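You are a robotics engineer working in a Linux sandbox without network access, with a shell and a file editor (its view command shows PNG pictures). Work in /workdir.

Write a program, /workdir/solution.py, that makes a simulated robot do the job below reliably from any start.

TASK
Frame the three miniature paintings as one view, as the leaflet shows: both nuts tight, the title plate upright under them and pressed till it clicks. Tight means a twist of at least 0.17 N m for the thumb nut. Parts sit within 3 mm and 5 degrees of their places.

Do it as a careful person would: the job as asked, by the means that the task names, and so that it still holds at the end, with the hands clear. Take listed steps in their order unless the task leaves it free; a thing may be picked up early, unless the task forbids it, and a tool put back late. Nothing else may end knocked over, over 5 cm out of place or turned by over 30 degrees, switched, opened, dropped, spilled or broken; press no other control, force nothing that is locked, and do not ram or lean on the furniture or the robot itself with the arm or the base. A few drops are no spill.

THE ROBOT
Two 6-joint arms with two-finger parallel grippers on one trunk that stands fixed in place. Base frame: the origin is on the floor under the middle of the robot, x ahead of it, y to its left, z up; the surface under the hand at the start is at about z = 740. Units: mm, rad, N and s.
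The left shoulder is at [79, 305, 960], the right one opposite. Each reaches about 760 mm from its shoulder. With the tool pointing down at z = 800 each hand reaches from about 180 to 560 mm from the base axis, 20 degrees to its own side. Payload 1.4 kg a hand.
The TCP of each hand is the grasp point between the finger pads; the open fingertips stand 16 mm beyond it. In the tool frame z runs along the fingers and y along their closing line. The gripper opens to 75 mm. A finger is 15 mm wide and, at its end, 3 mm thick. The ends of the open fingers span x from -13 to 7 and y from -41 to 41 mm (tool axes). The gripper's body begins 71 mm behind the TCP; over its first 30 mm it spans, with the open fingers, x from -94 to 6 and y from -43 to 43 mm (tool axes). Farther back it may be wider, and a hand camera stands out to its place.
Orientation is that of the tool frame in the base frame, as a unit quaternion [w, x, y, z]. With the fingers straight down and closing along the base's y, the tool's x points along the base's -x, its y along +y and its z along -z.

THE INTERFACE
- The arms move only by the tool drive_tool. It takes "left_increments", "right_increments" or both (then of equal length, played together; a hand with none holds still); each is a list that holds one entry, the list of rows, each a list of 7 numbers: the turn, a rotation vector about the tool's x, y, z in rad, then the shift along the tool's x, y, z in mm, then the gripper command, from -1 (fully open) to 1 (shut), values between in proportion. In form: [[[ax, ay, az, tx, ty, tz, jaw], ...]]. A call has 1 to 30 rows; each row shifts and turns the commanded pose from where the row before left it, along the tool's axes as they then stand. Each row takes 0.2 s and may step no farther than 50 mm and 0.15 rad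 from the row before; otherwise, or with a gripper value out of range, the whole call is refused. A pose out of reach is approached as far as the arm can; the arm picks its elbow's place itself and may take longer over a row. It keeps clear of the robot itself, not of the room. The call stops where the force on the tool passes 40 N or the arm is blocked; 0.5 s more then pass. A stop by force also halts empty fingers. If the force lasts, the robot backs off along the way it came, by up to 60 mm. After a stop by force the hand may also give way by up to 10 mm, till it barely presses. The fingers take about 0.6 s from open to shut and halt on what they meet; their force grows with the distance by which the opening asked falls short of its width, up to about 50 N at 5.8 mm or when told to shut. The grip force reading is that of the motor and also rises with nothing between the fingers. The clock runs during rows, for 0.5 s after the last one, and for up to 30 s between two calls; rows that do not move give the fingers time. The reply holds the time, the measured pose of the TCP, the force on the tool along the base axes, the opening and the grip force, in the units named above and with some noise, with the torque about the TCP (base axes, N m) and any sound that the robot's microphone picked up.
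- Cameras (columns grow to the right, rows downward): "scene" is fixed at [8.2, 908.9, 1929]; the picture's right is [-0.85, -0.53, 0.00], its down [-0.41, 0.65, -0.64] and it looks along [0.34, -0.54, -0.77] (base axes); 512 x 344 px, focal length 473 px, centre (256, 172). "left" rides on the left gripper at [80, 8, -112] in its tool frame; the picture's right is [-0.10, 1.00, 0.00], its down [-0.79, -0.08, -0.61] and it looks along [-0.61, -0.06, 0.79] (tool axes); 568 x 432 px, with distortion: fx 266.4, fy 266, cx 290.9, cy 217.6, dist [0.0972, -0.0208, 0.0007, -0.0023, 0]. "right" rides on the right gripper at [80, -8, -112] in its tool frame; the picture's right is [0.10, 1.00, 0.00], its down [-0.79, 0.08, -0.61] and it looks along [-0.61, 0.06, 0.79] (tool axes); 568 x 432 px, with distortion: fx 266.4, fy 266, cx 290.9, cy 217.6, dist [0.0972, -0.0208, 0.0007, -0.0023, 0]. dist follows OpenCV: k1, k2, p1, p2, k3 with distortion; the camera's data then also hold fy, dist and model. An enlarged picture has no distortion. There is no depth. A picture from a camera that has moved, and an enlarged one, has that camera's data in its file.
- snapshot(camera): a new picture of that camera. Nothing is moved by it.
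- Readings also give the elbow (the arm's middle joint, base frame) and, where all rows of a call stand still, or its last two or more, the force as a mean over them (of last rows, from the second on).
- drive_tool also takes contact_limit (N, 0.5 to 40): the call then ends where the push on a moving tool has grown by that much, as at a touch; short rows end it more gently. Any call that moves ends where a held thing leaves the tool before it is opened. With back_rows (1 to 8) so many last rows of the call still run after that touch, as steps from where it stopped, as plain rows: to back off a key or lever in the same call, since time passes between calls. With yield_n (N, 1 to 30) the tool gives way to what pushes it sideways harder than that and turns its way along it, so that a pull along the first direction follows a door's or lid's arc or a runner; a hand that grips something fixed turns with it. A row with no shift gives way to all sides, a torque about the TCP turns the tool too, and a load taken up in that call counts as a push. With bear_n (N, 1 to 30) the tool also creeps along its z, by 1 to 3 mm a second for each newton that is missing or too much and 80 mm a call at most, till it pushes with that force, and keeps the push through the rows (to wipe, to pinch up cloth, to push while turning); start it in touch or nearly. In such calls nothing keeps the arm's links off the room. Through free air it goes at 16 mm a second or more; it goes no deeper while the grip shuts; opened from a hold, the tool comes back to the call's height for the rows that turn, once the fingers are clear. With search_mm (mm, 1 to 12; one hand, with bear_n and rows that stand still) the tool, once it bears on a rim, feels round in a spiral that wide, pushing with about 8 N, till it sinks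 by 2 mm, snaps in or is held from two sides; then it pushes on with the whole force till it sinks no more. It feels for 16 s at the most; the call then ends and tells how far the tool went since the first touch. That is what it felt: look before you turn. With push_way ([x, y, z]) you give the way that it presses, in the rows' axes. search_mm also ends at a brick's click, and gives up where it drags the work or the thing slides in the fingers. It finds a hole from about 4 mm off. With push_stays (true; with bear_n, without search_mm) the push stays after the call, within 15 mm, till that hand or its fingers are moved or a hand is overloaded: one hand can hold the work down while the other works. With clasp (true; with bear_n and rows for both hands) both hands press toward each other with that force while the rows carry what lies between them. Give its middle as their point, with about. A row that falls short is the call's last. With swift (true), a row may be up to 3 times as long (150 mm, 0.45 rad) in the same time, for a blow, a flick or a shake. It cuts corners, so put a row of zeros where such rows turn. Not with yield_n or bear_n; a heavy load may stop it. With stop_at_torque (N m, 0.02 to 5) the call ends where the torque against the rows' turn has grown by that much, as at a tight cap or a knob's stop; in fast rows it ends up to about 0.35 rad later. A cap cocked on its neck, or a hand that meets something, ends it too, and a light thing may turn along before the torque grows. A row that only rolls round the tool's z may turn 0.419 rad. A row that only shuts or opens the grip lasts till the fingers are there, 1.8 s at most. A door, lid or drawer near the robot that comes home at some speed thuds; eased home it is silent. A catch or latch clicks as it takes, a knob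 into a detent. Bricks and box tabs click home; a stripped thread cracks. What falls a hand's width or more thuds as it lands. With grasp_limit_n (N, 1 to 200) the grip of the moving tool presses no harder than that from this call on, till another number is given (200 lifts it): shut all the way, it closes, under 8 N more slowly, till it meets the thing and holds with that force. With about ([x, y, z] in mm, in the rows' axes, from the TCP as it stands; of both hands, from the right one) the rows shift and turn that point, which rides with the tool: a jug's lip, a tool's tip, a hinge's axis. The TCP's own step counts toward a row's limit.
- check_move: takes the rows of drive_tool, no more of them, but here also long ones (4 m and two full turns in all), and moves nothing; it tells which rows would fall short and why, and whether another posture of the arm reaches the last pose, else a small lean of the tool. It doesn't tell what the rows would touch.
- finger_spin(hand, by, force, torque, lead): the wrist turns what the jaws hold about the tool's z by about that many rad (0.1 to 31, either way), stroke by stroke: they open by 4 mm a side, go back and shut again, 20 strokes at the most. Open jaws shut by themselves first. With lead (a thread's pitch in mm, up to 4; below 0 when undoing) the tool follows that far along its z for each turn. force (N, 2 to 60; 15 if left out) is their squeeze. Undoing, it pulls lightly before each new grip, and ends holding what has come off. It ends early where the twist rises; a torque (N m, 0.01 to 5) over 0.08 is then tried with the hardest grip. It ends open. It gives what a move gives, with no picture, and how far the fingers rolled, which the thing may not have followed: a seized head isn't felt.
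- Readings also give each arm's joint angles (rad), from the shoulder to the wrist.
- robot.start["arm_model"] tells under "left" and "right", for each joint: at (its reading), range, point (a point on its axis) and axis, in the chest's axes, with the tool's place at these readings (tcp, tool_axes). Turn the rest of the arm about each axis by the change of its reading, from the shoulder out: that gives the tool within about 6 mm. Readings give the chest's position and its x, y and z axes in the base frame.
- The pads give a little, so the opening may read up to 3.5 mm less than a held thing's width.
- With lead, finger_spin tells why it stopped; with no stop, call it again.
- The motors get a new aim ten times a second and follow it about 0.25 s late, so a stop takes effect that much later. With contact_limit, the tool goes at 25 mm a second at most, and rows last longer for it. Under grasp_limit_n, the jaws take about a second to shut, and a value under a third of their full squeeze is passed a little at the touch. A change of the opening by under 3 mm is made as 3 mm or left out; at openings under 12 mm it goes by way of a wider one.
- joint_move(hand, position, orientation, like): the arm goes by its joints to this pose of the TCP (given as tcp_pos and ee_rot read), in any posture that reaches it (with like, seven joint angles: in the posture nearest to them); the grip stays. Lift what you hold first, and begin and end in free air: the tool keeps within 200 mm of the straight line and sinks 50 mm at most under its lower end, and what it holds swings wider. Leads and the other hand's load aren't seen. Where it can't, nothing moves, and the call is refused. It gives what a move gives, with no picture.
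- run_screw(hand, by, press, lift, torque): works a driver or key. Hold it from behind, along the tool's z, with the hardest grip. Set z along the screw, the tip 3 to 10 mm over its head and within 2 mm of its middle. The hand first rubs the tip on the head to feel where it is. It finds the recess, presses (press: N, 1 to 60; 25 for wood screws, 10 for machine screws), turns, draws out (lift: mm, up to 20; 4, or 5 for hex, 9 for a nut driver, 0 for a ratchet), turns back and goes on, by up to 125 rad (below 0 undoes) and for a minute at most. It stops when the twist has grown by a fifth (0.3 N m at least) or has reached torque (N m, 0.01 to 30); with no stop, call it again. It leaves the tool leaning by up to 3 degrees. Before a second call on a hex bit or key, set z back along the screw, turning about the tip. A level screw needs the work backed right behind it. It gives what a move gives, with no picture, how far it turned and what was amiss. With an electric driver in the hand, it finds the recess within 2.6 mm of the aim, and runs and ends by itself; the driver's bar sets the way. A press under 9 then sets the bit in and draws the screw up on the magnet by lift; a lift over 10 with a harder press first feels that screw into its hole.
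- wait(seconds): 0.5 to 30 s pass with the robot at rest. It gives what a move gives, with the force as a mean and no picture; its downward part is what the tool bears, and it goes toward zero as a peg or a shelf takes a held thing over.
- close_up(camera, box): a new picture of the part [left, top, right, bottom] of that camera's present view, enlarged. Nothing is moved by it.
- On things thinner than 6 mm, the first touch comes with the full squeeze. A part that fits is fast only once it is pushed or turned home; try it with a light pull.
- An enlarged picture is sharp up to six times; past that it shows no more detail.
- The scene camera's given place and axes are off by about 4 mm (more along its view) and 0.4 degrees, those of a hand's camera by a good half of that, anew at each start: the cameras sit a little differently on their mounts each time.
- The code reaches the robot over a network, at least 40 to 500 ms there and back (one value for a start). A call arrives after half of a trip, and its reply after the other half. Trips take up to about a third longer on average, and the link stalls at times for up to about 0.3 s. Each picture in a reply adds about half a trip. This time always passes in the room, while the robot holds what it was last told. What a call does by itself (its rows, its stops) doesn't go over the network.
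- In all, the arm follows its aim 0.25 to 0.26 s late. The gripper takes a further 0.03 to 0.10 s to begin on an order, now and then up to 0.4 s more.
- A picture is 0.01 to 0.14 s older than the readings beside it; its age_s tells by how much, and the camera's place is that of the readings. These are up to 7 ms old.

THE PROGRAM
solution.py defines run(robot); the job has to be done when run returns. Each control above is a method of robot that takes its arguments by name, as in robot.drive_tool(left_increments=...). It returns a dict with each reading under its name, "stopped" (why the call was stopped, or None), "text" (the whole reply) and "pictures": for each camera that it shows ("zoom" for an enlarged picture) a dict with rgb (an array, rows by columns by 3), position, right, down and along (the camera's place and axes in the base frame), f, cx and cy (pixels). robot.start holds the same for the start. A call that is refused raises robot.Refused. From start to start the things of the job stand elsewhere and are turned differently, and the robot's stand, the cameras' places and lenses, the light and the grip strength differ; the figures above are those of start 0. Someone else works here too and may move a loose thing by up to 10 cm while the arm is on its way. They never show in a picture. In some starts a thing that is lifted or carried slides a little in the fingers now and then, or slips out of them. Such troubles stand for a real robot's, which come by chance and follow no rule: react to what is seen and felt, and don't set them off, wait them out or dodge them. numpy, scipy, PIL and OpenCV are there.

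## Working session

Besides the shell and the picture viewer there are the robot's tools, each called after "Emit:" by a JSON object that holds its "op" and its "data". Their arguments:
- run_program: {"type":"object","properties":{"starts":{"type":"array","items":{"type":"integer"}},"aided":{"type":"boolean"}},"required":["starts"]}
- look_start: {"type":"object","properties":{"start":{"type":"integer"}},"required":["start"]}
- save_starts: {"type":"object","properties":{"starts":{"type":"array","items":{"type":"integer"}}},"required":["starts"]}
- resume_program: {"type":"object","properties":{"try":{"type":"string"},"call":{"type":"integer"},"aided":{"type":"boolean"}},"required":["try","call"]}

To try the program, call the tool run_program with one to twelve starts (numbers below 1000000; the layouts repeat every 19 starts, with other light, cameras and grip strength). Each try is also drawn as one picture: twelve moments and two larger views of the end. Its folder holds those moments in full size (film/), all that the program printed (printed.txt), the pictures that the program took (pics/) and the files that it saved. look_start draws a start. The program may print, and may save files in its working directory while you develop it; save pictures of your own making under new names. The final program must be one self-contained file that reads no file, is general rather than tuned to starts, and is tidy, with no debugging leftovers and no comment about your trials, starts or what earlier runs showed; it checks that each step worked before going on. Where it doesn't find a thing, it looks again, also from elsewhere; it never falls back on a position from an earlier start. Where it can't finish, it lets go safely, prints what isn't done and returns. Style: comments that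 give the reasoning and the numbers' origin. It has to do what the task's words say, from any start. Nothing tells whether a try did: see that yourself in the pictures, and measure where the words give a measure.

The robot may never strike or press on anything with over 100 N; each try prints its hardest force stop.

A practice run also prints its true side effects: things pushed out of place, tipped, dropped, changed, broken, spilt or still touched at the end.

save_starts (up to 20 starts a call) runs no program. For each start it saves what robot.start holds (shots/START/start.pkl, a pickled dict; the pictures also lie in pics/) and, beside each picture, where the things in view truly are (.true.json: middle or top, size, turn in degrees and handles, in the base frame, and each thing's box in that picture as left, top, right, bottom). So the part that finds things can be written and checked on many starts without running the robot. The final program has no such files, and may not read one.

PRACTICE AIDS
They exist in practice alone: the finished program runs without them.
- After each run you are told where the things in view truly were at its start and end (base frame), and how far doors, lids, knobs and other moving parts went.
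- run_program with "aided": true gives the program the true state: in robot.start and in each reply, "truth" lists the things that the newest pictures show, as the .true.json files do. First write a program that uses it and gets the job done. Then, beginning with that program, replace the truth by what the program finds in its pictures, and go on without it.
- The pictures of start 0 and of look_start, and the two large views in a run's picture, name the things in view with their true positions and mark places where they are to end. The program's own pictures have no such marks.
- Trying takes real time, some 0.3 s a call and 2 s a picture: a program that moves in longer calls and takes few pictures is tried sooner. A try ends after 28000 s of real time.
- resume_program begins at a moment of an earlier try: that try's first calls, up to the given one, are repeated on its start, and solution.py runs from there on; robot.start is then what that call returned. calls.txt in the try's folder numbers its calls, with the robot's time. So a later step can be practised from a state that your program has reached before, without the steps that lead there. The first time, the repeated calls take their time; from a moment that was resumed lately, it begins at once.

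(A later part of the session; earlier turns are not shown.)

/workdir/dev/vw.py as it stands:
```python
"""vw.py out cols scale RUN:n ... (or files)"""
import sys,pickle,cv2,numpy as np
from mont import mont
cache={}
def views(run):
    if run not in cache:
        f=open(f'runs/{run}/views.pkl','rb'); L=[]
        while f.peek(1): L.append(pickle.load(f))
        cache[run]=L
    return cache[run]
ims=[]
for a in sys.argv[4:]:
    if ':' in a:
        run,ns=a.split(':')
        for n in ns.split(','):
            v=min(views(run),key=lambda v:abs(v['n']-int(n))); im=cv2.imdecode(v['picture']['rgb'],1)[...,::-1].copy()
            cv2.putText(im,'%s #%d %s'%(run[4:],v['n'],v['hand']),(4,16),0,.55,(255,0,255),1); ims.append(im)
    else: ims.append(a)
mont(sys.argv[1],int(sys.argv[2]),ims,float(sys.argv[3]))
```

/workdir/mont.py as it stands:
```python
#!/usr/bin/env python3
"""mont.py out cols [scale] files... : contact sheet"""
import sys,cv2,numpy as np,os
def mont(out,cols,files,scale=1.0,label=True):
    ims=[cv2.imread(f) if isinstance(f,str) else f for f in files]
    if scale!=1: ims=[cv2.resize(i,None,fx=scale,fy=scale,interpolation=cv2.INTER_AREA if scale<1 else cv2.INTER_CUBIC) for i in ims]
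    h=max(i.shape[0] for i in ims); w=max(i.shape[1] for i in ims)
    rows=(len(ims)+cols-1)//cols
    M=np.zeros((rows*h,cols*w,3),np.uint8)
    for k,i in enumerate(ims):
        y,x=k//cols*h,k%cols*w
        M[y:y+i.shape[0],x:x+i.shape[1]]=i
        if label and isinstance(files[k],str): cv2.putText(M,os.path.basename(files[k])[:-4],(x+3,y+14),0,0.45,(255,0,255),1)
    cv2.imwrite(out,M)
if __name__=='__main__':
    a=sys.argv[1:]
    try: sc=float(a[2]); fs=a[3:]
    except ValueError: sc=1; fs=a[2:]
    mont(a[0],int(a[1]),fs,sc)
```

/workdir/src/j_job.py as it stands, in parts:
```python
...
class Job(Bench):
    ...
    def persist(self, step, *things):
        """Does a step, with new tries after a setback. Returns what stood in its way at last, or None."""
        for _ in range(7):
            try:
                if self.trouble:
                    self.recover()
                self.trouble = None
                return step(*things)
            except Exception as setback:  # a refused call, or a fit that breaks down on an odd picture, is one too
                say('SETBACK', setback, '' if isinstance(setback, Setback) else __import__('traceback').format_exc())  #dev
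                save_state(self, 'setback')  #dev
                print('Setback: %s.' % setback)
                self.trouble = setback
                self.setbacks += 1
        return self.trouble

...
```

View /tmp/m.png

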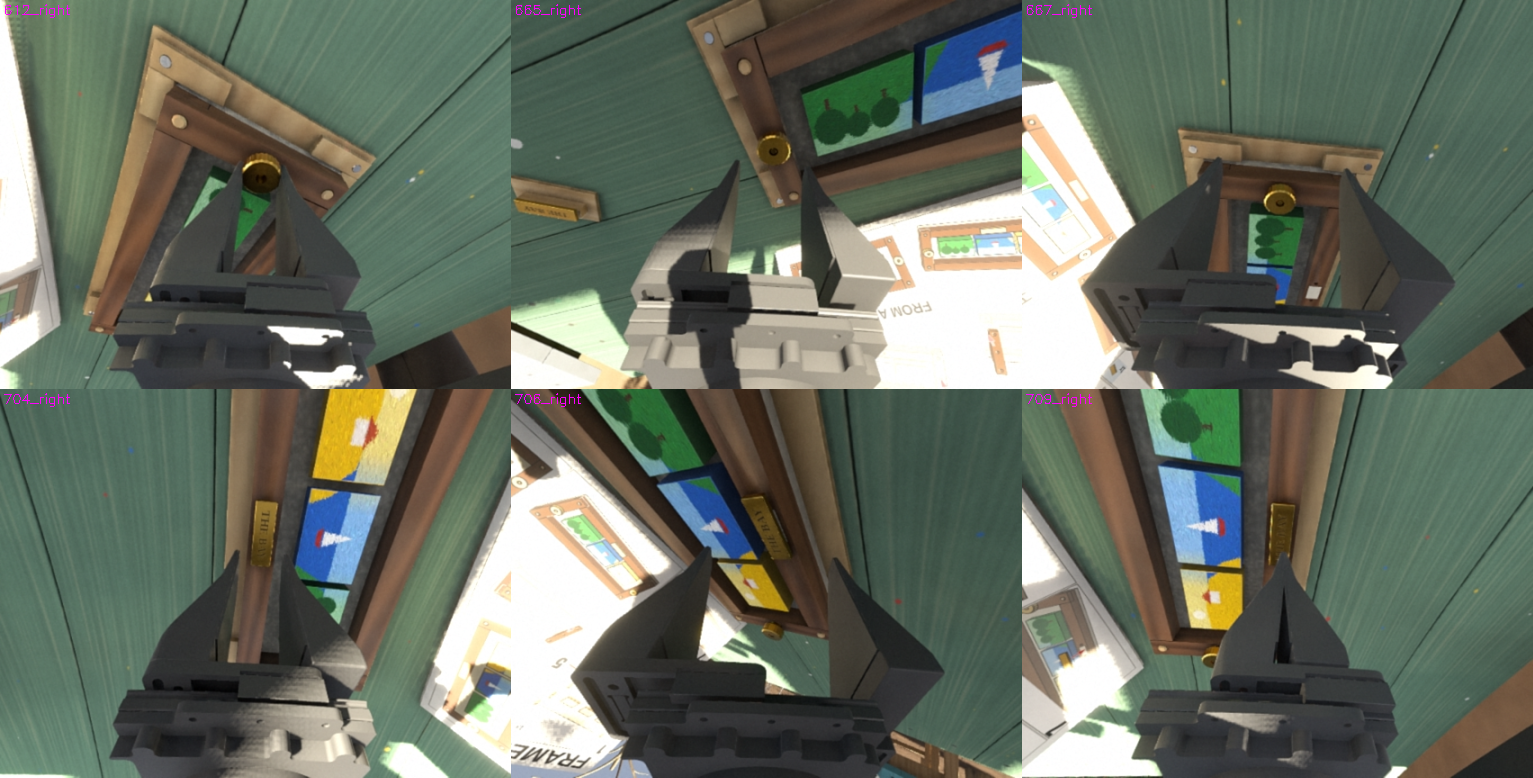

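```bash
cd /workdir && ls runs/044_start1007/pics | grep -v json | sort -n | tail -105 | tr '\n' ' '; echo; awk '$2>1380 && $4!="drive_tool"' runs/044_start1007/calls.txt | tr '\n' ';' | sed 's/ s / /g'
```

```text
471_zoom.png 472_left.png 475_left.png 478_zoom.png 486_zoom.png 488_zoom.png 489_right.png 493_zoom.png 494_right.png 498_zoom.png 499_right.png 503_zoom.png 504_right.png 515_zoom.png 516_right.png 519_right.png 522_zoom.png 528_zoom.png 530_zoom.png 531_left.png 535_zoom.png 536_left.png 540_zoom.png 541_left.png 634_left.png 636_left.png 638_zoom.png 649_zoom.png 659_zoom.png 664_zoom.png 666_zoom.png 667_right.png 672_zoom.png 673_right.png 677_zoom.png 678_right.png 681_zoom.png 682_right.png 688_zoom.png 689_right.png 779_right.png 781_zoom.png 788_right.png 790_zoom.png 792_zoom.png 794_zoom.png 807_zoom.png 821_right.png 823_zoom.png 825_zoom.png 827_zoom.png 841_right.png 843_zoom.png 845_zoom.png 847_zoom.png 856_zoom.png 863_zoom.png 875_right.png 877_zoom.png 879_zoom.png 882_zoom.png 892_zoom.png 901_left.png 904_zoom.png 906_zoom.png 908_zoom.png 915_zoom.png 926_left.png 928_zoom.png 930_zoom.png 932_zoom.png 938_zoom.png 947_left.png 949_zoom.png 951_zoom.png 953_zoom.png 959_zoom.png 961_zoom.png 962_left.png 968_zoom.png 969_left.png 972_zoom.png 973_left.png 977_zoom.png 978_left.png 981_zoom.png 982_left.png 986_zoom.png 987_left.png 994_zoom.png 995_left.png 997_zoom.png 998_left.png 1002_zoom.png 1003_left.png 1006_zoom.png 1007_left.png 1011_zoom.png 1012_left.png 1015_zoom.png 1016_left.png 1022_zoom.png 1023_left.png 1026_left.png 1028_left.png 
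605 1397.9 close_up;610 1406.0 close_up;612 1410.0 close_up;613 1410.4 snapshot;617 1416.5 close_up;618 1416.9 snapshot;622 1423.7 close_up;623 1424.1 snapshot;626 1428.6 close_up;627 1429.0 snapshot;633 1441.7 close_up;634 1442.1 snapshot;722 1635.3 snapshot;724 1639.1 close_up;730 1653.9 snapshot;732 1657.1 close_up;734 1663.6 close_up;736 1667.2 close_up;749 1688.5 close_up;763 1715.5 snapshot;765 1718.8 close_up;767 1725.3 close_up;769 1729.0 close_up;782 1753.5 snapshot;784 1758.1 close_up;786 1763.3 close_up;788 1782.8 close_up;797 1796.8 close_up;804 1809.8 close_up;815 1834.7 snapshot;817 1839.2 close_up;819 1846.1 close_up;822 1860.9 close_up;832 1878.1 close_up;841 1898.1 snapshot;844 1906.8 close_up;846 1911.1 close_up;848 1917.9 close_up;855 1929.8 close_up;865 1957.8 snapshot;867 1960.8 close_up;869 1965.1 close_up;871 1973.2 close_up;877 1982.8 close_up;886 2003.2 snapshot;888 2006.2 close_up;890 2010.5 close_up;892 2019.9 close_up;898 2029.4 close_up;900 2033.7 close_up;901 2034.4 snapshot;906 2042.2 close_up;907 2042.9 snapshot;910 2045.8 close_up;911 2046.5 snapshot;915 2053.6 close_up;916 2054.2 snapshot;919 2060.0 close_up;920 2060.5 snapshot;924 2067.8 close_up;925 2068.3 snapshot;932 2079.1 close_up;933 2079.8 snapshot;935 2081.8 close_up;936 2082.5 snapshot;940 2090.1 close_up;941 2090.6 snapshot;944 2093.6 close_up;945 2094.2 snapshot;949 2100.7 close_up;950 2101.4 snapshot;953 2105.8 close_up;954 2106.4 snapshot;960 2119.4 close_up;961 2120.0 snapshot;964 2123.4 snapshot;966 2128.0 snapshot;
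```

```bash
cd /workdir && P=runs/044_start1007/pics; ./py dev/vw.py /tmp/m.png 5 0.56 $(for n in 781_zoom 788_right 790_zoom 792_zoom 794_zoom 807_zoom 821_right 823_zoom 825_zoom 827_zoom 841_right 843_zoom 845_zoom 847_zoom 856_zoom 863_zoom 875_right 877_zoom 882_zoom 892_zoom 901_left 904_zoom 908_zoom 915_zoom 926_left 932_zoom 938_zoom 953_zoom 959_zoom 1028_left; do echo $P/$n.png; done) && ls -la /tmp/m.png
```

```text
-rw-r--r-- 1 agent agent 3449888 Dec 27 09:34 /tmp/m.png
```

View /tmp/m.png

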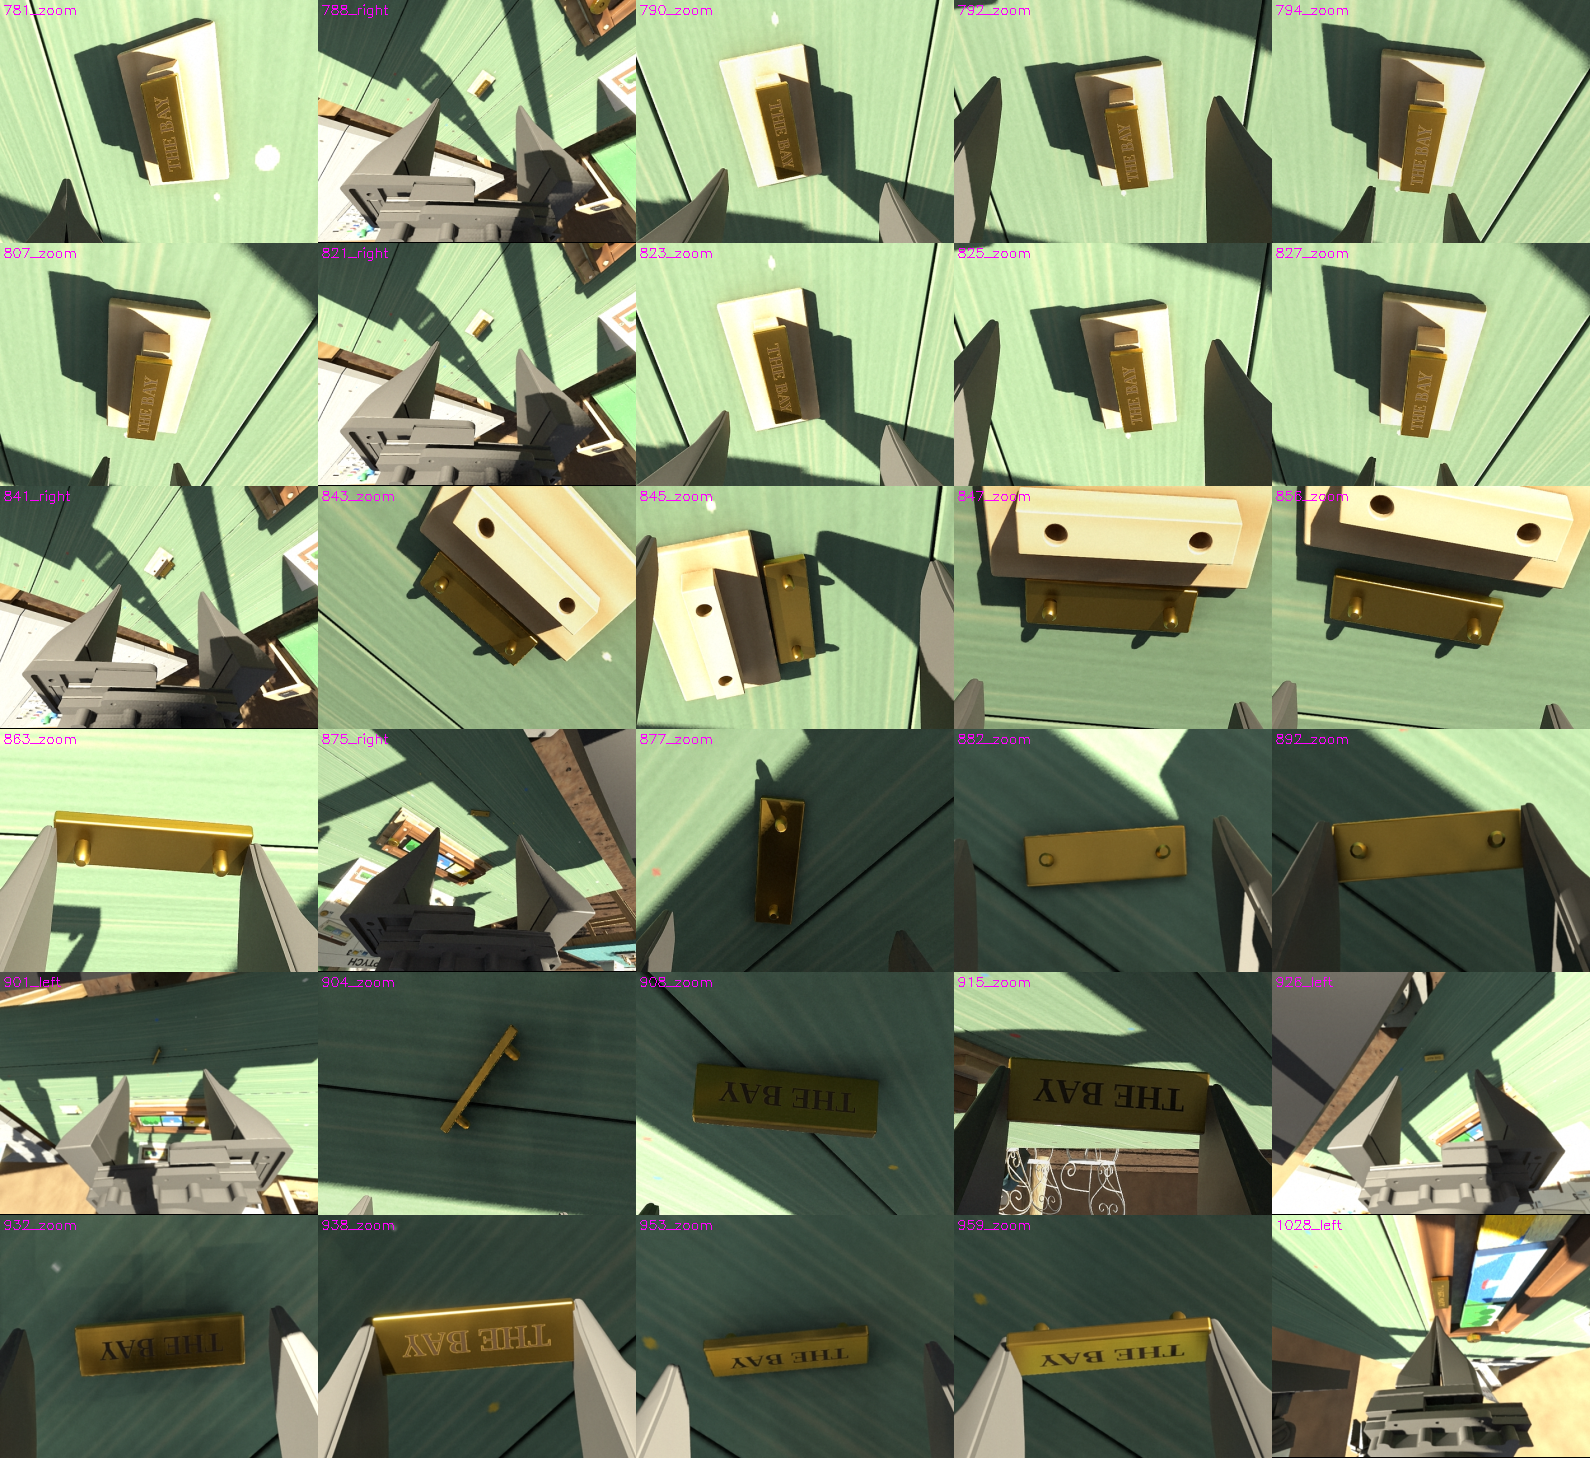

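```bash
cd /workdir && for b in 040 041 042 043 044; do echo "== $b: $(ls -d runs/${b}_* | wc -l)"; for d in runs/${b}_*; do s=$(grep -h -E "^Setback|^Not done" $d/printed.txt | sed 's/Setback: //; s/: stopped in row.*held thing.*/ (left the tool)/' | tr '\n' '|'); [ -n "$s" ] && echo "${d#runs/}: $s" | cut -c1-330; done; done; grep -n "#dev" src/j_job.py | cut -c1-220
```

```text
== 040: 12
040_start112: the fingers came off the right nut.|the fingers missed the plate.|
040_start113: the green painting cannot be gripped where it lies.|the green painting cannot be gripped where it lies.|the green painting cannot be gripped where it lies.|the green painting cannot be gripped where it lies.|the green painting cannot be gripped where it lies.|the green painting cannot be gripped where it lies.|the 
040_start115: the plate was not found.|the plate was not found.|the plate did not click in.|the fingers missed the plate.|the plate cannot be gripped where it lies.|the fingers missed the plate.|the fingers missed the plate.|
040_start116: the right arm was stopped (left the tool)|the fingers missed the blue painting.|the fingers missed the plate.|the fingers missed the plate.|the fingers missed the plate.|the fingers missed the plate.|the fingers missed the plate.|the fingers missed the plate.|the fingers missed the plate.|
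040_start117: the fingers missed the plate.|the fingers missed the plate.|the fingers missed the plate.|the plate cannot be gripped where it lies.|the plate cannot be gripped where it lies.|the plate cannot be gripped where it lies.|the fingers missed the plate.|
040_start118: the left arm was stopped (left the tool)|the fingers missed the left nut.|
040_start94: the fingers missed the green painting.|the fingers missed the green painting.|the fingers missed the green painting.|the fingers missed the green painting.|
== 041: 12
041_start113: the right arm was stopped (left the tool)|the right nut would not go on.|the fingers came off the right nut.|the right nut would not go on.|
041_start126: the fingers came off the left nut.|
041_start135: the fingers missed the plate.|the fingers missed the plate.|
041_start136: the right rail was not found.|the right rail was not found.|the right rail was not found.|the right rail was not found.|the right rail was not found.|the right rail was not found.|the right rail was not found.|
041_start145: the right nut would not go on.|
041_start147: the right arm was stopped: out of reach, approached as far as the arm can: row 7 (row 7: joint 4 at its end (1 is at the shoulder); short by 7.0 mm.|
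041_start151: the right arm was stopped (left the tool)|
== 042: 12
042_start201: the fingers missed the left nut.|the fingers came off the left nut.|the fingers missed the right nut.|
042_start202: the marked rail slipped out.|
042_start205: the right nut would not go on.|
042_start207: the left rail slipped out.|the fingers came off the right nut.|the plate lay too deep in the fingers.|
042_start211: the fingers missed the blue painting.|the right nut would not go on.|
== 043: 12
043_start213: the fingers missed the plate.|
043_start214: the right nut slipped out.|
043_start217: the fingers missed the yellow painting.|
043_start232: the fingers missed the left nut.|
043_start243: the fingers missed the right nut.|the right nut slipped out.|the fingers missed the plate.|
== 044: 12
044_start1000: the marked rail slipped out.|
044_start1001: the blue painting cannot be brought over its place.|
044_start1006: the right rail slipped out.|the right arm was stopped (left the tool)|
044_start1007: the left arm was stopped (left the tool)|the yellow painting cannot be gripped where it lies.|the fingers missed the plate.|the fingers missed the plate.|the plate slipped out.|the fingers missed the plate.|no free way for the right arm.|
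35:        say('DRAG', thing.name, arm.name, '%.1f' % move.cost, way)  #dev
76:        say('gripped', thing.name, arm.opening, off)  #dev
152:                say('ROOM', other.name, '%.1f' % effort, '%.1f' % move.taking, '%.1f' % self.options(thing, other)[2])  #dev
184:            say('PLAN', thing.name, move.arm and (move.arm.name, move.final, '%.1f' % move.cost, pp(move.grasp), pp(move.to)))  #dev
189:                say('WEDGED', move.arm and (move.arm.name, '%.1f' % move.cost, pp(thing.pose @ move.grasp), pp(move.to)))  #dev
215:        show_fit(fit, 'board')  #dev
216:        say('board %.2f %d' % (fit.score, fit.support), pp(inv(arm.pose) @ fit.pose @ arm.pose), [int(f.support) for f in fits])  #dev
244:        show_fit(fit, 'held ' + thing.name)  #dev
245:        say('held %.2f %d' % (fit.score, fit.support), chosen, fit.pose is not None and pp(arm.taken[0] @ inv(tool) @ fit.pose))  #dev
258:        say('to goal', pp(inv(goal) @ view.tool @ inv(arm.load[1])))  #dev
278:        say('gauge', '%.1f below %.1f' % (rise, below), pp(inv(stand) @ seen), truth_of('title'))  #dev
316:            say('level %.1f' % level, apply(arm.pose, PAD[:3, 3]) - apply(seat, PAD[:3, 3]), force(arm))  #dev
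320:                say('swayed', apply(arm.pose, PAD[:3, 3]) - apply(seat, PAD[:3, 3]), force(arm))  #dev
332:        say('PULL %.1f' % way, apply(arm.pose, PAD[:3, 3]) - apply(start, PAD[:3, 3]), force(arm))  #dev
356:            say('felt %.1f' % felt, attempt, truth_on_board(thing))  #dev
360:                say('heights %.1f' % arm.height(seen), ends, truth_on_board(thing))  #dev
392:            show_fit(flat, 'seated ' + thing.name)  #dev
393:            say('SEATED', thing.name, '%.2f %d share %.2f off %.1f' % (flat.score, flat.support, share, off), pp(inv(goal) @ flat.pose), pp(inv(goal) @ free.pose), truth_on_board(thing))  #dev
403:        say('upright', uprightness(views, thing, flat.pose))  #dev
452:        say('tighten', np.array(twists), arm.opening)  #dev
460:        say('stroke %.0f %.2f' % (angle / DEG, self.twist_on(arm)), arm.opening, stopped, nut_truth())  #dev
480:            say('back', apply(arm.pose, PAD[:3, 3]) - apply(first, PAD[:3, 3]))  #dev
519:        say('turns', nut.turned / 2 / np.pi, nut_truth())  #dev
554:            say('press', force_n, apply(arm.pose, point) - apply(tool, point), force(arm), truth_of('title'))  #dev
597:                say('SETBACK', setback, '' if isinstance(setback, Setback) else __import__('traceback').format_exc())  #dev
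598:                save_state(self, 'setback')  #dev
```

```bash
cd /workdir && for d in runs/04[123]_*; do echo "${d#runs/}: $(grep -h -E "gripped plate|gauge" $d/log.txt | head -4 | cut -c1-75 | tr '\n' '|')"; done; sed -n 1,80p dev/hooks.py | cut -c1-200
```

```text
041_start113: 5089 #1202 gripped plate 13.9 [-0.1  -0.45 -1.6 ]|5124 #1213 gauge -4.0 below -1.0 [-1.5 1.4 5.3 | -0.2 -0.8 -0.6] [('title p|
041_start126: 2107 #607 gripped plate 13.9 [-0.45 -0.31 -0.03]|2141 #617 gauge -2.8 below -1.6 [2.5 1.4 2.8 | 0.4 0.7 0.7] [('title plate'|
041_start132: 1857 #519 gripped plate 13.9 [-0.24  0.09 -0.19]|1905 #530 gauge -3.4 below -3.1 [0.8 -0.1 3.5 | 0.2 -7.1 0.1] [('title plat|
041_start134: 1645 #498 gripped plate 13.8 [-0.95  0.85 -2.04]|1680 #509 gauge -1.4 below 1.7 [0.5 0.8 1.4 | -0.1 1.1 -0.5] [('title plate|
041_start135: 1961 #573 gripped plate 0.0 [-0.93 -0.05  0.3 ]|1977 #582 gripped plate 0.0 [-0.27  0.03 -1.49]|2008 #597 gripped plate 13.3 [ 0.13 -1.07 -0.95]|2034 #607 gauge -1.2 below 0.7 [5.1 -0.4 1.2 | 0.4 -0.1 0.3] [('title plate|
041_start136: 
041_start137: 2301 #650 gripped plate 13.5 [ 0.49 -0.07 -1.63]|2324 #660 gauge -1.5 below 0.9 [1.2 0.8 1.5 | 0.1 -0.4 0.4] [('title plate'|
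041_start141: 2275 #649 gripped plate 13.8 [-0.51 -0.4  -0.19]|2296 #660 gauge -0.9 below -0.8 [-0.8 -1.4 0.9 | -0.2 3.3 0.7] [('title pla|
041_start145: 2653 #787 gripped plate 14.0 [ 0.05  0.03 -0.42]|2676 #798 gauge -1.4 below -1.3 [-2.7 -2.1 1.4 | 0.0 4.8 0.9] [('title plat|
041_start147: 2050 #541 gripped plate 13.8 [0.85 0.06 0.11]|2086 #552 gauge -1.0 below -0.3 [3.3 -0.9 1.1 | -0.1 -1.4 1.1] [('title pla|
041_start151: 1753 #528 gripped plate 13.9 [ 0.95 -0.72 -1.54]|1788 #539 gauge -1.7 below 1.0 [1.0 -0.1 1.7 | 0.0 2.3 0.2] [('title plate'|
041_start156: 2355 #670 gripped plate 13.8 [ 0.58 -0.41 -2.87]|2377 #681 gauge -1.6 below 1.9 [0.3 -1.8 1.6 | -0.5 1.3 -0.1] [('title plat|
042_start200: 2195 #540 gripped plate 13.7 [ 0.8  -0.82 -0.23]|2228 #550 gauge -1.4 below -0.3 [-2.2 0.3 1.4 | -0.2 -0.5 0.4] [('title pla|
042_start201: 2160 #551 gripped plate 13.9 [ 0.66 -0.75  0.22]|2198 #562 gauge -1.3 below -0.4 [0.4 1.7 1.3 | 0.1 -2.7 0.1] [('title plate|
042_start202: 2202 #600 gripped plate 13.9 [-0.04  0.23 -0.35]|2233 #610 gauge -2.0 below -2.3 [2.5 -3.3 2.1 | -0.3 3.9 1.0] [('title plat|
042_start203: 1760 #487 gripped plate 13.7 [-0.26  0.4   0.66]|1791 #497 gauge -2.4 below -3.0 [-0.5 -0.6 2.4 | -0.6 -1.1 1.0] [('title pl|
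042_start204: 2510 #624 gripped plate 13.9 [ 1.8  -1.01 -1.77]|2546 #635 gauge -1.4 below 1.3 [-2.5 -0.9 1.4 | -0.4 0.8 -0.0] [('title pla|
042_start205: 2669 #634 gripped plate 13.9 [ 1.02 -0.39  0.3 ]|2708 #645 gauge -1.5 below -1.3 [1.4 1.7 1.5 | -0.3 -0.7 0.0] [('title plat|
042_start206: 1868 #510 gripped plate 13.6 [-1.25  0.29 -0.31]|1900 #520 gauge -1.7 below -0.4 [4.3 1.1 1.8 | -0.4 -2.9 0.3] [('title plat|
042_start207: 2227 #621 gripped plate 13.9 [-1.15  0.45 -1.08]|2258 #631 gauge 0.7 below 2.5 [-2.0 -3.2 -0.7 | -0.3 0.0 0.3] [('title plat|2383 #664 gauge 0.3 below 2.9 [-4.5 -1.9 -0.3 | 0.2 -0.5 -0.2] [('title pla|2505 #699 gauge -0.3 below 2.6 [-4.3 -2.5 0.3 | -0.0 0.8 -0.3] [('title pla|
042_start208: 2018 #513 gripped plate 13.8 [-0.44  0.61  0.48]|2047 #523 gauge -3.0 below -3.5 [0.2 -5.1 3.0 | -0.0 -0.8 1.1] [('title pla|
042_start209: 2649 #697 gripped plate 13.8 [ 0.36 -0.96 -0.99]|2682 #708 gauge 1.2 below 0.1 [-7.4 -1.9 -1.1 | 1.0 0.4 -2.1] [('title plat|
042_start210: 1738 #501 gripped plate 13.9 [-0.05 -0.62 -1.67]|1772 #511 gauge -1.3 below 1.1 [0.7 0.1 1.3 | -0.0 -1.8 0.6] [('title plate|
042_start211: 2570 #679 gripped plate 13.8 [-0.18  0.48 -1.1 ]|2605 #689 gauge -3.4 below -2.1 [-2.7 -1.8 3.6 | 1.3 10.4 1.5] [('title pla|
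043_start212: 1706 #541 gripped plate 13.9 [-2.27 -1.2  -0.62]|1730 #552 gauge -1.3 below -0.5 [-0.2 -3.3 1.3 | -0.8 2.3 0.1] [('title pla|
043_start213: 1696 #568 gripped plate 0.0 [ 0.02 -0.75  0.71]|1710 #578 gripped plate 13.8 [-1.04 -0.68 -2.4 ]|1736 #589 gauge -1.0 below 2.0 [0.5 1.3 1.0 | -0.0 0.9 -0.2] [('title plate|
043_start214: 2002 #627 gripped plate 13.6 [-0.57  0.25  1.14]|2023 #638 gauge -1.6 below -1.8 [2.4 0.7 1.6 | -0.2 -1.5 -0.1] [('title pla|
043_start215: 1573 #450 gripped plate 13.7 [ 0.16  0.83 -0.18]|1600 #461 gauge -2.2 below -0.8 [4.7 1.2 2.3 | -0.4 -5.9 -0.5] [('title pla|1729 #495 gauge -0.3 below -1.1 [0.4 -0.4 0.3 | 0.1 0.1 0.1] [('title plate|
043_start216: 1490 #469 gripped plate 14.1 [-1.39 -0.31 -0.87]|1509 #479 gauge -2.4 below -0.6 [1.0 0.4 2.4 | -0.1 -3.1 -0.1] [('title pla|
043_start217: 1663 #562 gripped plate 13.8 [ 0.93 -0.62 -0.49]|1686 #572 gauge -4.0 below -3.0 [-1.0 2.6 4.7 | 0.5 0.3 0.7] [('title plate|
043_start218: 1898 #580 gripped plate 13.8 [ 0.46 -1.43 -0.55]|1927 #591 gauge -0.4 below 1.8 [3.1 2.7 0.4 | 1.0 -2.2 -0.2] [('title plate|
043_start224: 1667 #508 gripped plate 13.7 [ 2.38 -1.44 -0.22]|1691 #518 gauge -2.6 below -1.7 [2.6 -0.3 2.6 | 0.3 0.2 0.5] [('title plate|
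043_start227: 1628 #481 gripped plate 13.9 [ 0.82  0.18 -0.3 ]|1653 #491 gauge -2.3 below -0.4 [-2.9 -2.4 2.4 | 0.1 6.6 -0.4] [('title pla|
043_start230: 1615 #508 gripped plate 14.1 [ 0.19  0.34 -1.46]|1638 #518 gauge 0.1 below 3.0 [1.4 0.3 -0.1 | 0.2 -2.3 0.6] [('title plate'|1737 #551 gauge -1.2 below 2.1 [0.3 1.6 1.2 | 0.1 -0.2 0.3] [('title plate'|1834 #582 gauge 0.4 below 2.6 [-0.5 0.3 -0.4 | 0.1 -0.5 0.1] [('title plate|
043_start232: 1800 #557 gripped plate 13.8 [-1.22  0.51  0.39]|1828 #568 gauge -1.1 below -0.8 [-1.1 -1.0 1.1 | 0.1 0.0 -0.5] [('title pla|
043_start243: 2138 #636 gripped plate 0.0 [0.39 0.59 0.27]|2152 #646 gripped plate 13.7 [-0.41  0.4  -1.31]|2173 #656 gauge -0.9 below 0.5 [-0.8 -1.7 0.9 | -0.3 1.0 0.5] [('title plat|
# ---- development hooks
import pickle,time,os
np.set_printoptions(precision=2,suppress=True,linewidth=170)
DEV=dict(views=[],calls=[],t0=time.time(),n=0)
def say(*a):
    if os.getcwd()=='/workdir': return
    with open('log.txt','a') as f: print('%4.0f #%d'%(time.time()-DEV['t0'],DEV['n']),*a,file=f)
def note_view(v):
    v.number=DEV['n']
    if os.getcwd()=='/workdir': return
    pic=dict(v.picture,rgb=cv2.imencode('.png',np.asarray(v.picture['rgb']),[cv2.IMWRITE_PNG_COMPRESSION,1])[1])
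    with open('views.pkl','ab') as f: pickle.dump(dict(n=DEV['n'],hand=v.arm.name,q=v.q,opening=v.opening,picture=pic,errors=v.arm.errors.copy(),stand=v.arm.stand,green=v.arm.table_green,load=v.arm.lo
def note_call(arm,rows,options):
    DEV['calls'].append(dict(n=DEV['n'],hand=arm.name,rows=rows,options=options,aim=arm.aim,q=arm.q,reply={k:v for k,v in arm.reply.items() if k not in('pictures','truth')}))
    if arm.reply['stopped']: say('STOP',arm.name,arm.reply['stopped'])
    snd=[l for l in arm.reply['text'].split('\n') if not l.startswith(('left_','right_','time','chest','left joints allow','right joints allow'))]
    if snd: say('TEXT',snd)
class Counted:
    def __init__(s,r): s._r=r; s.start=r.start; s.Refused=r.Refused; DEV['truth']=r.start.get('truth')
    def __getattr__(s,k):
        def f(**a):
            DEV['n']+=1; r=getattr(s._r,k)(**a)
            if r.get('truth'): DEV['truth']=r['truth']
            return r
        return f
def dev_save(robot,**extra):
    pickle.dump(dict(start=robot.start,views=DEV['views'],calls=DEV['calls'],**extra),open('log.pkl','wb'))
def draw(fit,scale=1):
    ims=[];k=0
    for o in fit.outlines:
        im=cv2.resize(np.asarray(o.view.picture['rgb'])[...,::-1].copy(),None,fx=scale,fy=scale,interpolation=cv2.INTER_CUBIC)
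        uv=o.view.project(apply(fit.pose,o.points))
        for p in uv:
            h=fit.hits[k];k+=1
            cv2.circle(im,tuple(int(round(((x+.5)*scale-.5)*16)) for x in p),16,(255,0,255) if h>.25 else (0,0,255),-1,cv2.LINE_AA,4)
        ims.append(im)
    return ims
def show_fit(fit,tag):
    if os.getcwd()=='/workdir': return
    os.makedirs('fits',exist_ok=True)
    for i,im in enumerate(draw(fit)):
        cv2.putText(im,'%s %.2f %d'%(tag,fit.score,fit.support),(4,424),0,.5,(0,255,255),1)
        cv2.imwrite('fits/%03d_%s%s.jpg'%(DEV['n'],tag.replace(' ','_'),i or ''),im)
def pp(T): return '[%.1f %.1f %.1f | %.1f %.1f %.1f]'%(*T[:3,3],*(Rotation.from_matrix(T[:3,:3]).as_euler('xyz')/DEG))
class FakeRobot:
    def __init__(s,start): s.start=start
def replay(run):
    d=f'/workdir/runs/{run}/'
    L=pickle.load(open(d+'log.pkl','rb')) if os.path.exists(d+'log.pkl') else dict(start=pickle.load(open(d+'start.pkl','rb')))
    if os.path.exists(d+'views.pkl'):
        L['views']=[]; f=open(d+'views.pkl','rb')
        while f.peek(1): L['views'].append(pickle.load(f))
    return L,{h:Arm(FakeRobot(L['start']),h) for h in('left','right')}
def review(arms,rec,own=False,masked=True):
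    a=arms[rec['hand']]; a.opening=rec['opening']
    if own: a.errors=rec['errors'].copy(); a.stand=rec['stand']; a.table_green=rec.get('green',a.table_green)
    pic=rec['picture']
    if np.ndim(pic['rgb'])<3: pic=dict(pic,rgb=cv2.imdecode(pic['rgb'],1))
    v=a.view(pic,masked); v.number=rec['n']; return v
import json,io
def save_state(b,tag):
    os.makedirs('state',exist_ok=True)
    S=dict(leaflet=b.leaflet,things={n:{k:v for k,v in t.__dict__.items() if k not in('shape','grip','failures')} for n,t in b.things.items()},n=DEV['n'],
           failures={n:[(a.name,T) for a,T in t.failures] for n,t in b.things.items()},
           arms=[dict({k:v for k,v in a.__dict__.items() if k not in('robot','lens','reply','load')},held=a.load and (a.load[0].name,a.load[1])) for a in b.arms],rest=b.rest,setbacks=b.setbacks)
    pickle.dump(S,open('state/%03d_%s.pkl'%(DEV['n'],tag.replace(' ','_')),'wb')); say('STATE',tag)
def load_state(cls,robot,path):
    S=pickle.load(open(path,'rb')); run=os.path.dirname(os.path.dirname(path))
    live=robot.start; robot.start=pickle.load(open(run+'/start.pkl','rb')); b=cls(robot); pickle.dump(robot.start,open('start.pkl','wb')); b.leaflet=S['leaflet']; DEV['n']=S['n']
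    if 'rest' in S['things']:
        T=S['things'].pop('rest')['pose']; S['things']['plate']['pose']=T@HALF_TURN if T[0,0]<0 else T
    b.rest=S.get('rest'); b.setbacks=S.get('setbacks',0)
    for n,d in S['things'].items(): b.things[n].__dict__.update({k:v for k,v in d.items() if k not in('goal','alike','size','colours','motif')})
    if b.rest is not None: b.things['plate'].shape=PLATE
    for a,d in zip(b.arms,S['arms']):
        a.__dict__.update(d)
        if d.get('held'): a.load=b.things[d['held'][0]],d['held'][1]
    for t in b.things.values(): t.failures=[(b.arms[h=='right'],T) for h,T in S.get('failures',{}).get(t.name,[])]
    return b
def begin(cls,robot):
```

```bash
cd /workdir && cat exp/all.py; sed -n 80,130p dev/hooks.py | cut -c1-220; sed -n 56,98p src/j_job.py
```

```text
def run(robot):
    b,resumed=begin(Job,robot)
    trouble=None
    try:
        if not resumed: trouble=b.persist(b.survey); save_state(b,'survey')
        elif any(a.load for a in b.arms) or 'setback' in open('/workdir/dev/resume.txt').read(): b.trouble='resumed'
        for step,n in b.steps():
            t=b.things[n]
            if trouble or (t.placed and n!='plate') or n in SKIP: continue
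            say('=====',n); trouble=b.persist(step,t); save_state(b,n)
        b.persist(b.withdraw)
        say('GAVE UP %s'%trouble if trouble else 'DONE'); print('GAVE UP %s'%trouble if trouble else 'Done.')
    finally: dump(); save_state(b,'end')
SKIP=()
def begin(cls,robot):
    "resumes from the state named in dev/resume.txt if the robot's clock has run"
    robot=Counted(robot)
    if robot.start.get('time',1)!=0 or 'arm_model' not in robot.start: return load_state(cls,robot,open('/workdir/dev/resume.txt').read().strip()),True
    pickle.dump(robot.start,open('start.pkl','wb')); return cls(robot),False
def dump(): pickle.dump(dict(start=pickle.load(open('start.pkl','rb')),views=DEV['views'],calls=DEV['calls']),open('log.pkl','wb'))
def force(a): return np.array(a.reply[a.name+'_force'])
def nut_truth(): return [(t['centre'],t['yaw'],t['tilt']) for t in DEV.get('truth') or [] if 'nut' in t['name'] and t['centre'][2]>770]
def truth_of(*tag): return [(t['name'],t['centre'],t['yaw'],t['tilt']) for t in DEV.get('truth') or [] if any(k in t['name'] for k in tag)]
def truth_on_board(thing):
    "true offset from the goal, board frame"
    L=DEV.get('truth') or []
    DEV['board']=next((t for t in L if 'board' in t['name']),DEV.get('board'))
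    if not DEV['board']: return ''
    key=thing.name.split()[-1]; key={'rail':'long' if thing.grip is LONG_GRIP else 'short'}.get(key,key)
    c=DEV['board']['centre']; due=apply(thing.goal,(thing.shape.low+thing.shape.high)/2)
    off=[(np.array([c[1]-t['centre'][1],t['centre'][0]-c[0],t['centre'][2]-740])-due,t) for t in L if key in t['name']]
    if not off: return ''
    o,t=min(off,key=lambda v:length(v[0])); return 'TRUE %s yaw %s tilt %s'%(o.round(1),t['yaw'],t['tilt'])
def crops(fit,size=300,pad=12):
    out=[];k=0
    for o in fit.outlines:
        uv=o.view.project(apply(fit.pose,o.points)); c=(uv.min(0)+uv.max(0))/2; r=np.ptp(uv,axis=0).max()/2+pad; s=size/2/r
        A=np.array([[s,0,size/2-s*c[0]],[0,s,size/2-s*c[1]]]); im=cv2.warpAffine(np.asarray(o.view.picture['rgb'])[...,::-1].copy(),A,(size,size),flags=cv2.INTER_CUBIC)
        for p in uv:
            cv2.circle(im,tuple(int(round(x*16)) for x in A@[*p,1]),24,(255,0,255) if fit.hits[k]>.25 else (0,0,255),-1,cv2.LINE_AA,4); k+=1
        cv2.putText(im,'#%d %.2f %d'%(o.view.number,fit.score,fit.support),(4,size-6),0,.5,(0,255,255),1)
        out.append(im)
    return out
def tile(ims,cols,out='/tmp/m.png'):
    ims=list(ims)+[0*ims[0]]*(-len(ims)%cols); cv2.imwrite(out,np.vstack([np.hstack(ims[i:i+cols]) for i in range(0,len(ims),cols)]))
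def note_try(thing,fits,worth,weight): DEV.setdefault('tries',[]).append((worth,weight,fits))
def note_examine(thing,views,T,eye,others):
    DEV['tries']=[]
    if os.getcwd()=='/workdir': return
    names={id(v):k for k,v in list(globals().items())+[('P'+k,v) for k,v in PAINTINGS.items()] if isinstance(v,Shape)}
    with open('exams.pkl','ab') as f: pickle.dump(dict(n=DEV['n'],thing=thing.name,shape=names[id(thing.shape)],views=[v.number for v in views],T=T,eye=eye,others=[(names[id(s)],M) for s,M in others],truth=DEV.get('truth
def show_lie(thing,fit):
    if fit.pose is None: return say('LIE none')
    say('LIE',thing.name,'%.2f'%fit.score,pp(fit.pose),'tilt %.0f'%(tilt(fit.pose)/DEG),truth_near(thing,fit.pose),' '.join('%.2f(%.2f,%.0f)'%(w,k,tilt(f[0].pose)/DEG) for w,k,f in sorted(DEV['tries'],key=lambda v:-v[0])
    if os.getcwd()=='/workdir': return
    os.makedirs('fits',exist_ok=True); ims=[im for f in fit.fits for im in crops(f,400,25)]
    if ims: cv2.imwrite('fits/%03d_lie_%s.jpg'%(DEV['n'],thing.name.replace(' ','_')),np.hstack(ims))
def truth_near(thing,T,L=None,board=None):
    L=L or DEV.get('truth') or []
    DEV['board']=board or next((t for t in L if 'board' in t['name']),DEV.get('board'))
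    if not DEV['board']: return ''
    key=thing.name.split()[-1]; key={'rail':'long' if thing.grip is LONG_GRIP else 'short','plate':'title'}.get(key,key)
    c=DEV['board']['centre']; due=apply(T,(thing.shape.low+thing.shape.high)/2)
    off=[(np.array([c[1]-t['centre'][1],t['centre'][0]-c[0],t['centre'][2]-740])-due,t) for t in L if key in t['name']]
    if not off: return 'TRUE ?'

    def pick(self, thing, move):
        """Takes a thing up. False if it does not lie as was thought."""
        arm = move.arm
        if not self.approach(arm, thing, move.grasp, thing.grip.open):
            return False
        pose = shift(z=-0.7 * min(thing.misses, 3)) @ thing.pose @ move.grasp
        square = squared(thing, move.grasp)
        arm.arrive(shift(*thing.shape.high[2] * way_up(thing.pose @ square)) @ pose, (1.8, 2), tries=3)
        arm.glide(pose, speed=6)
        aside, up = arm.miss(pose, [PAD[:3, 3]])
        height = 1.0 if thing.grip in PLATE_GRIPS else 1.6  # the plate is but 4 mm thick
        if abs(up[0]) > height or aside > 3:
            arm.arrive(pose, (2.5, height))
        arm.grip(0, grasp_limit_n=200)
        # The fingers centre the thing and square it; along and up, it sits as the hand came to rest.
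        off = apply(inv(thing.pose) @ arm.pose @ PAD, (0, 0, 0)) - apply(move.grasp @ PAD, (0, 0, 0))
        slanted = shift(*(off - square[:3, 1] * (off @ square[:3, 1]))) @ move.grasp
        arm.taken = squared(thing, slanted), slanted
        arm.load = thing, arm.taken[0]
        say('gripped', thing.name, arm.opening, off)  #dev
        if not self.holds(arm):
            arm.load = None
            thing.misses += 1
            thing.failures.append((arm, pose))
            if thing.misses % 2 == 0:  # it may not lie as it seems; the plate may have been knocked off its rest
                if thing.shape is PLATE_ON_REST and thing.misses > 2:
                    thing.shape, self.rest = PLATE, thing.pose
                thing.pose, thing.last_seen = None, thing.pose[:3, 3]
            raise Setback('the fingers missed the %s' % thing.name)
        thing.misses = 0
        if thing.shape is PLATE_ON_REST:
            thing.shape, self.rest = PLATE, thing.pose
        under = apply(thing.pose, thing.shape.points)[:, 2].min()
        arm.glide(shift(z=25) @ pose, arm.within_reach(shift(z=max(CARRY - under, 30)) @ pose), speed=20)
        self.check_hold(arm)
        self.inspect(arm)
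        return True

    def carry(self, arm, pose):
        thing, grasp = arm.load
        thing.failures.append((arm, pose @ grasp))  # until the hand has got there
        self.travel(arm, arm.within_reach(pose @ grasp))
```

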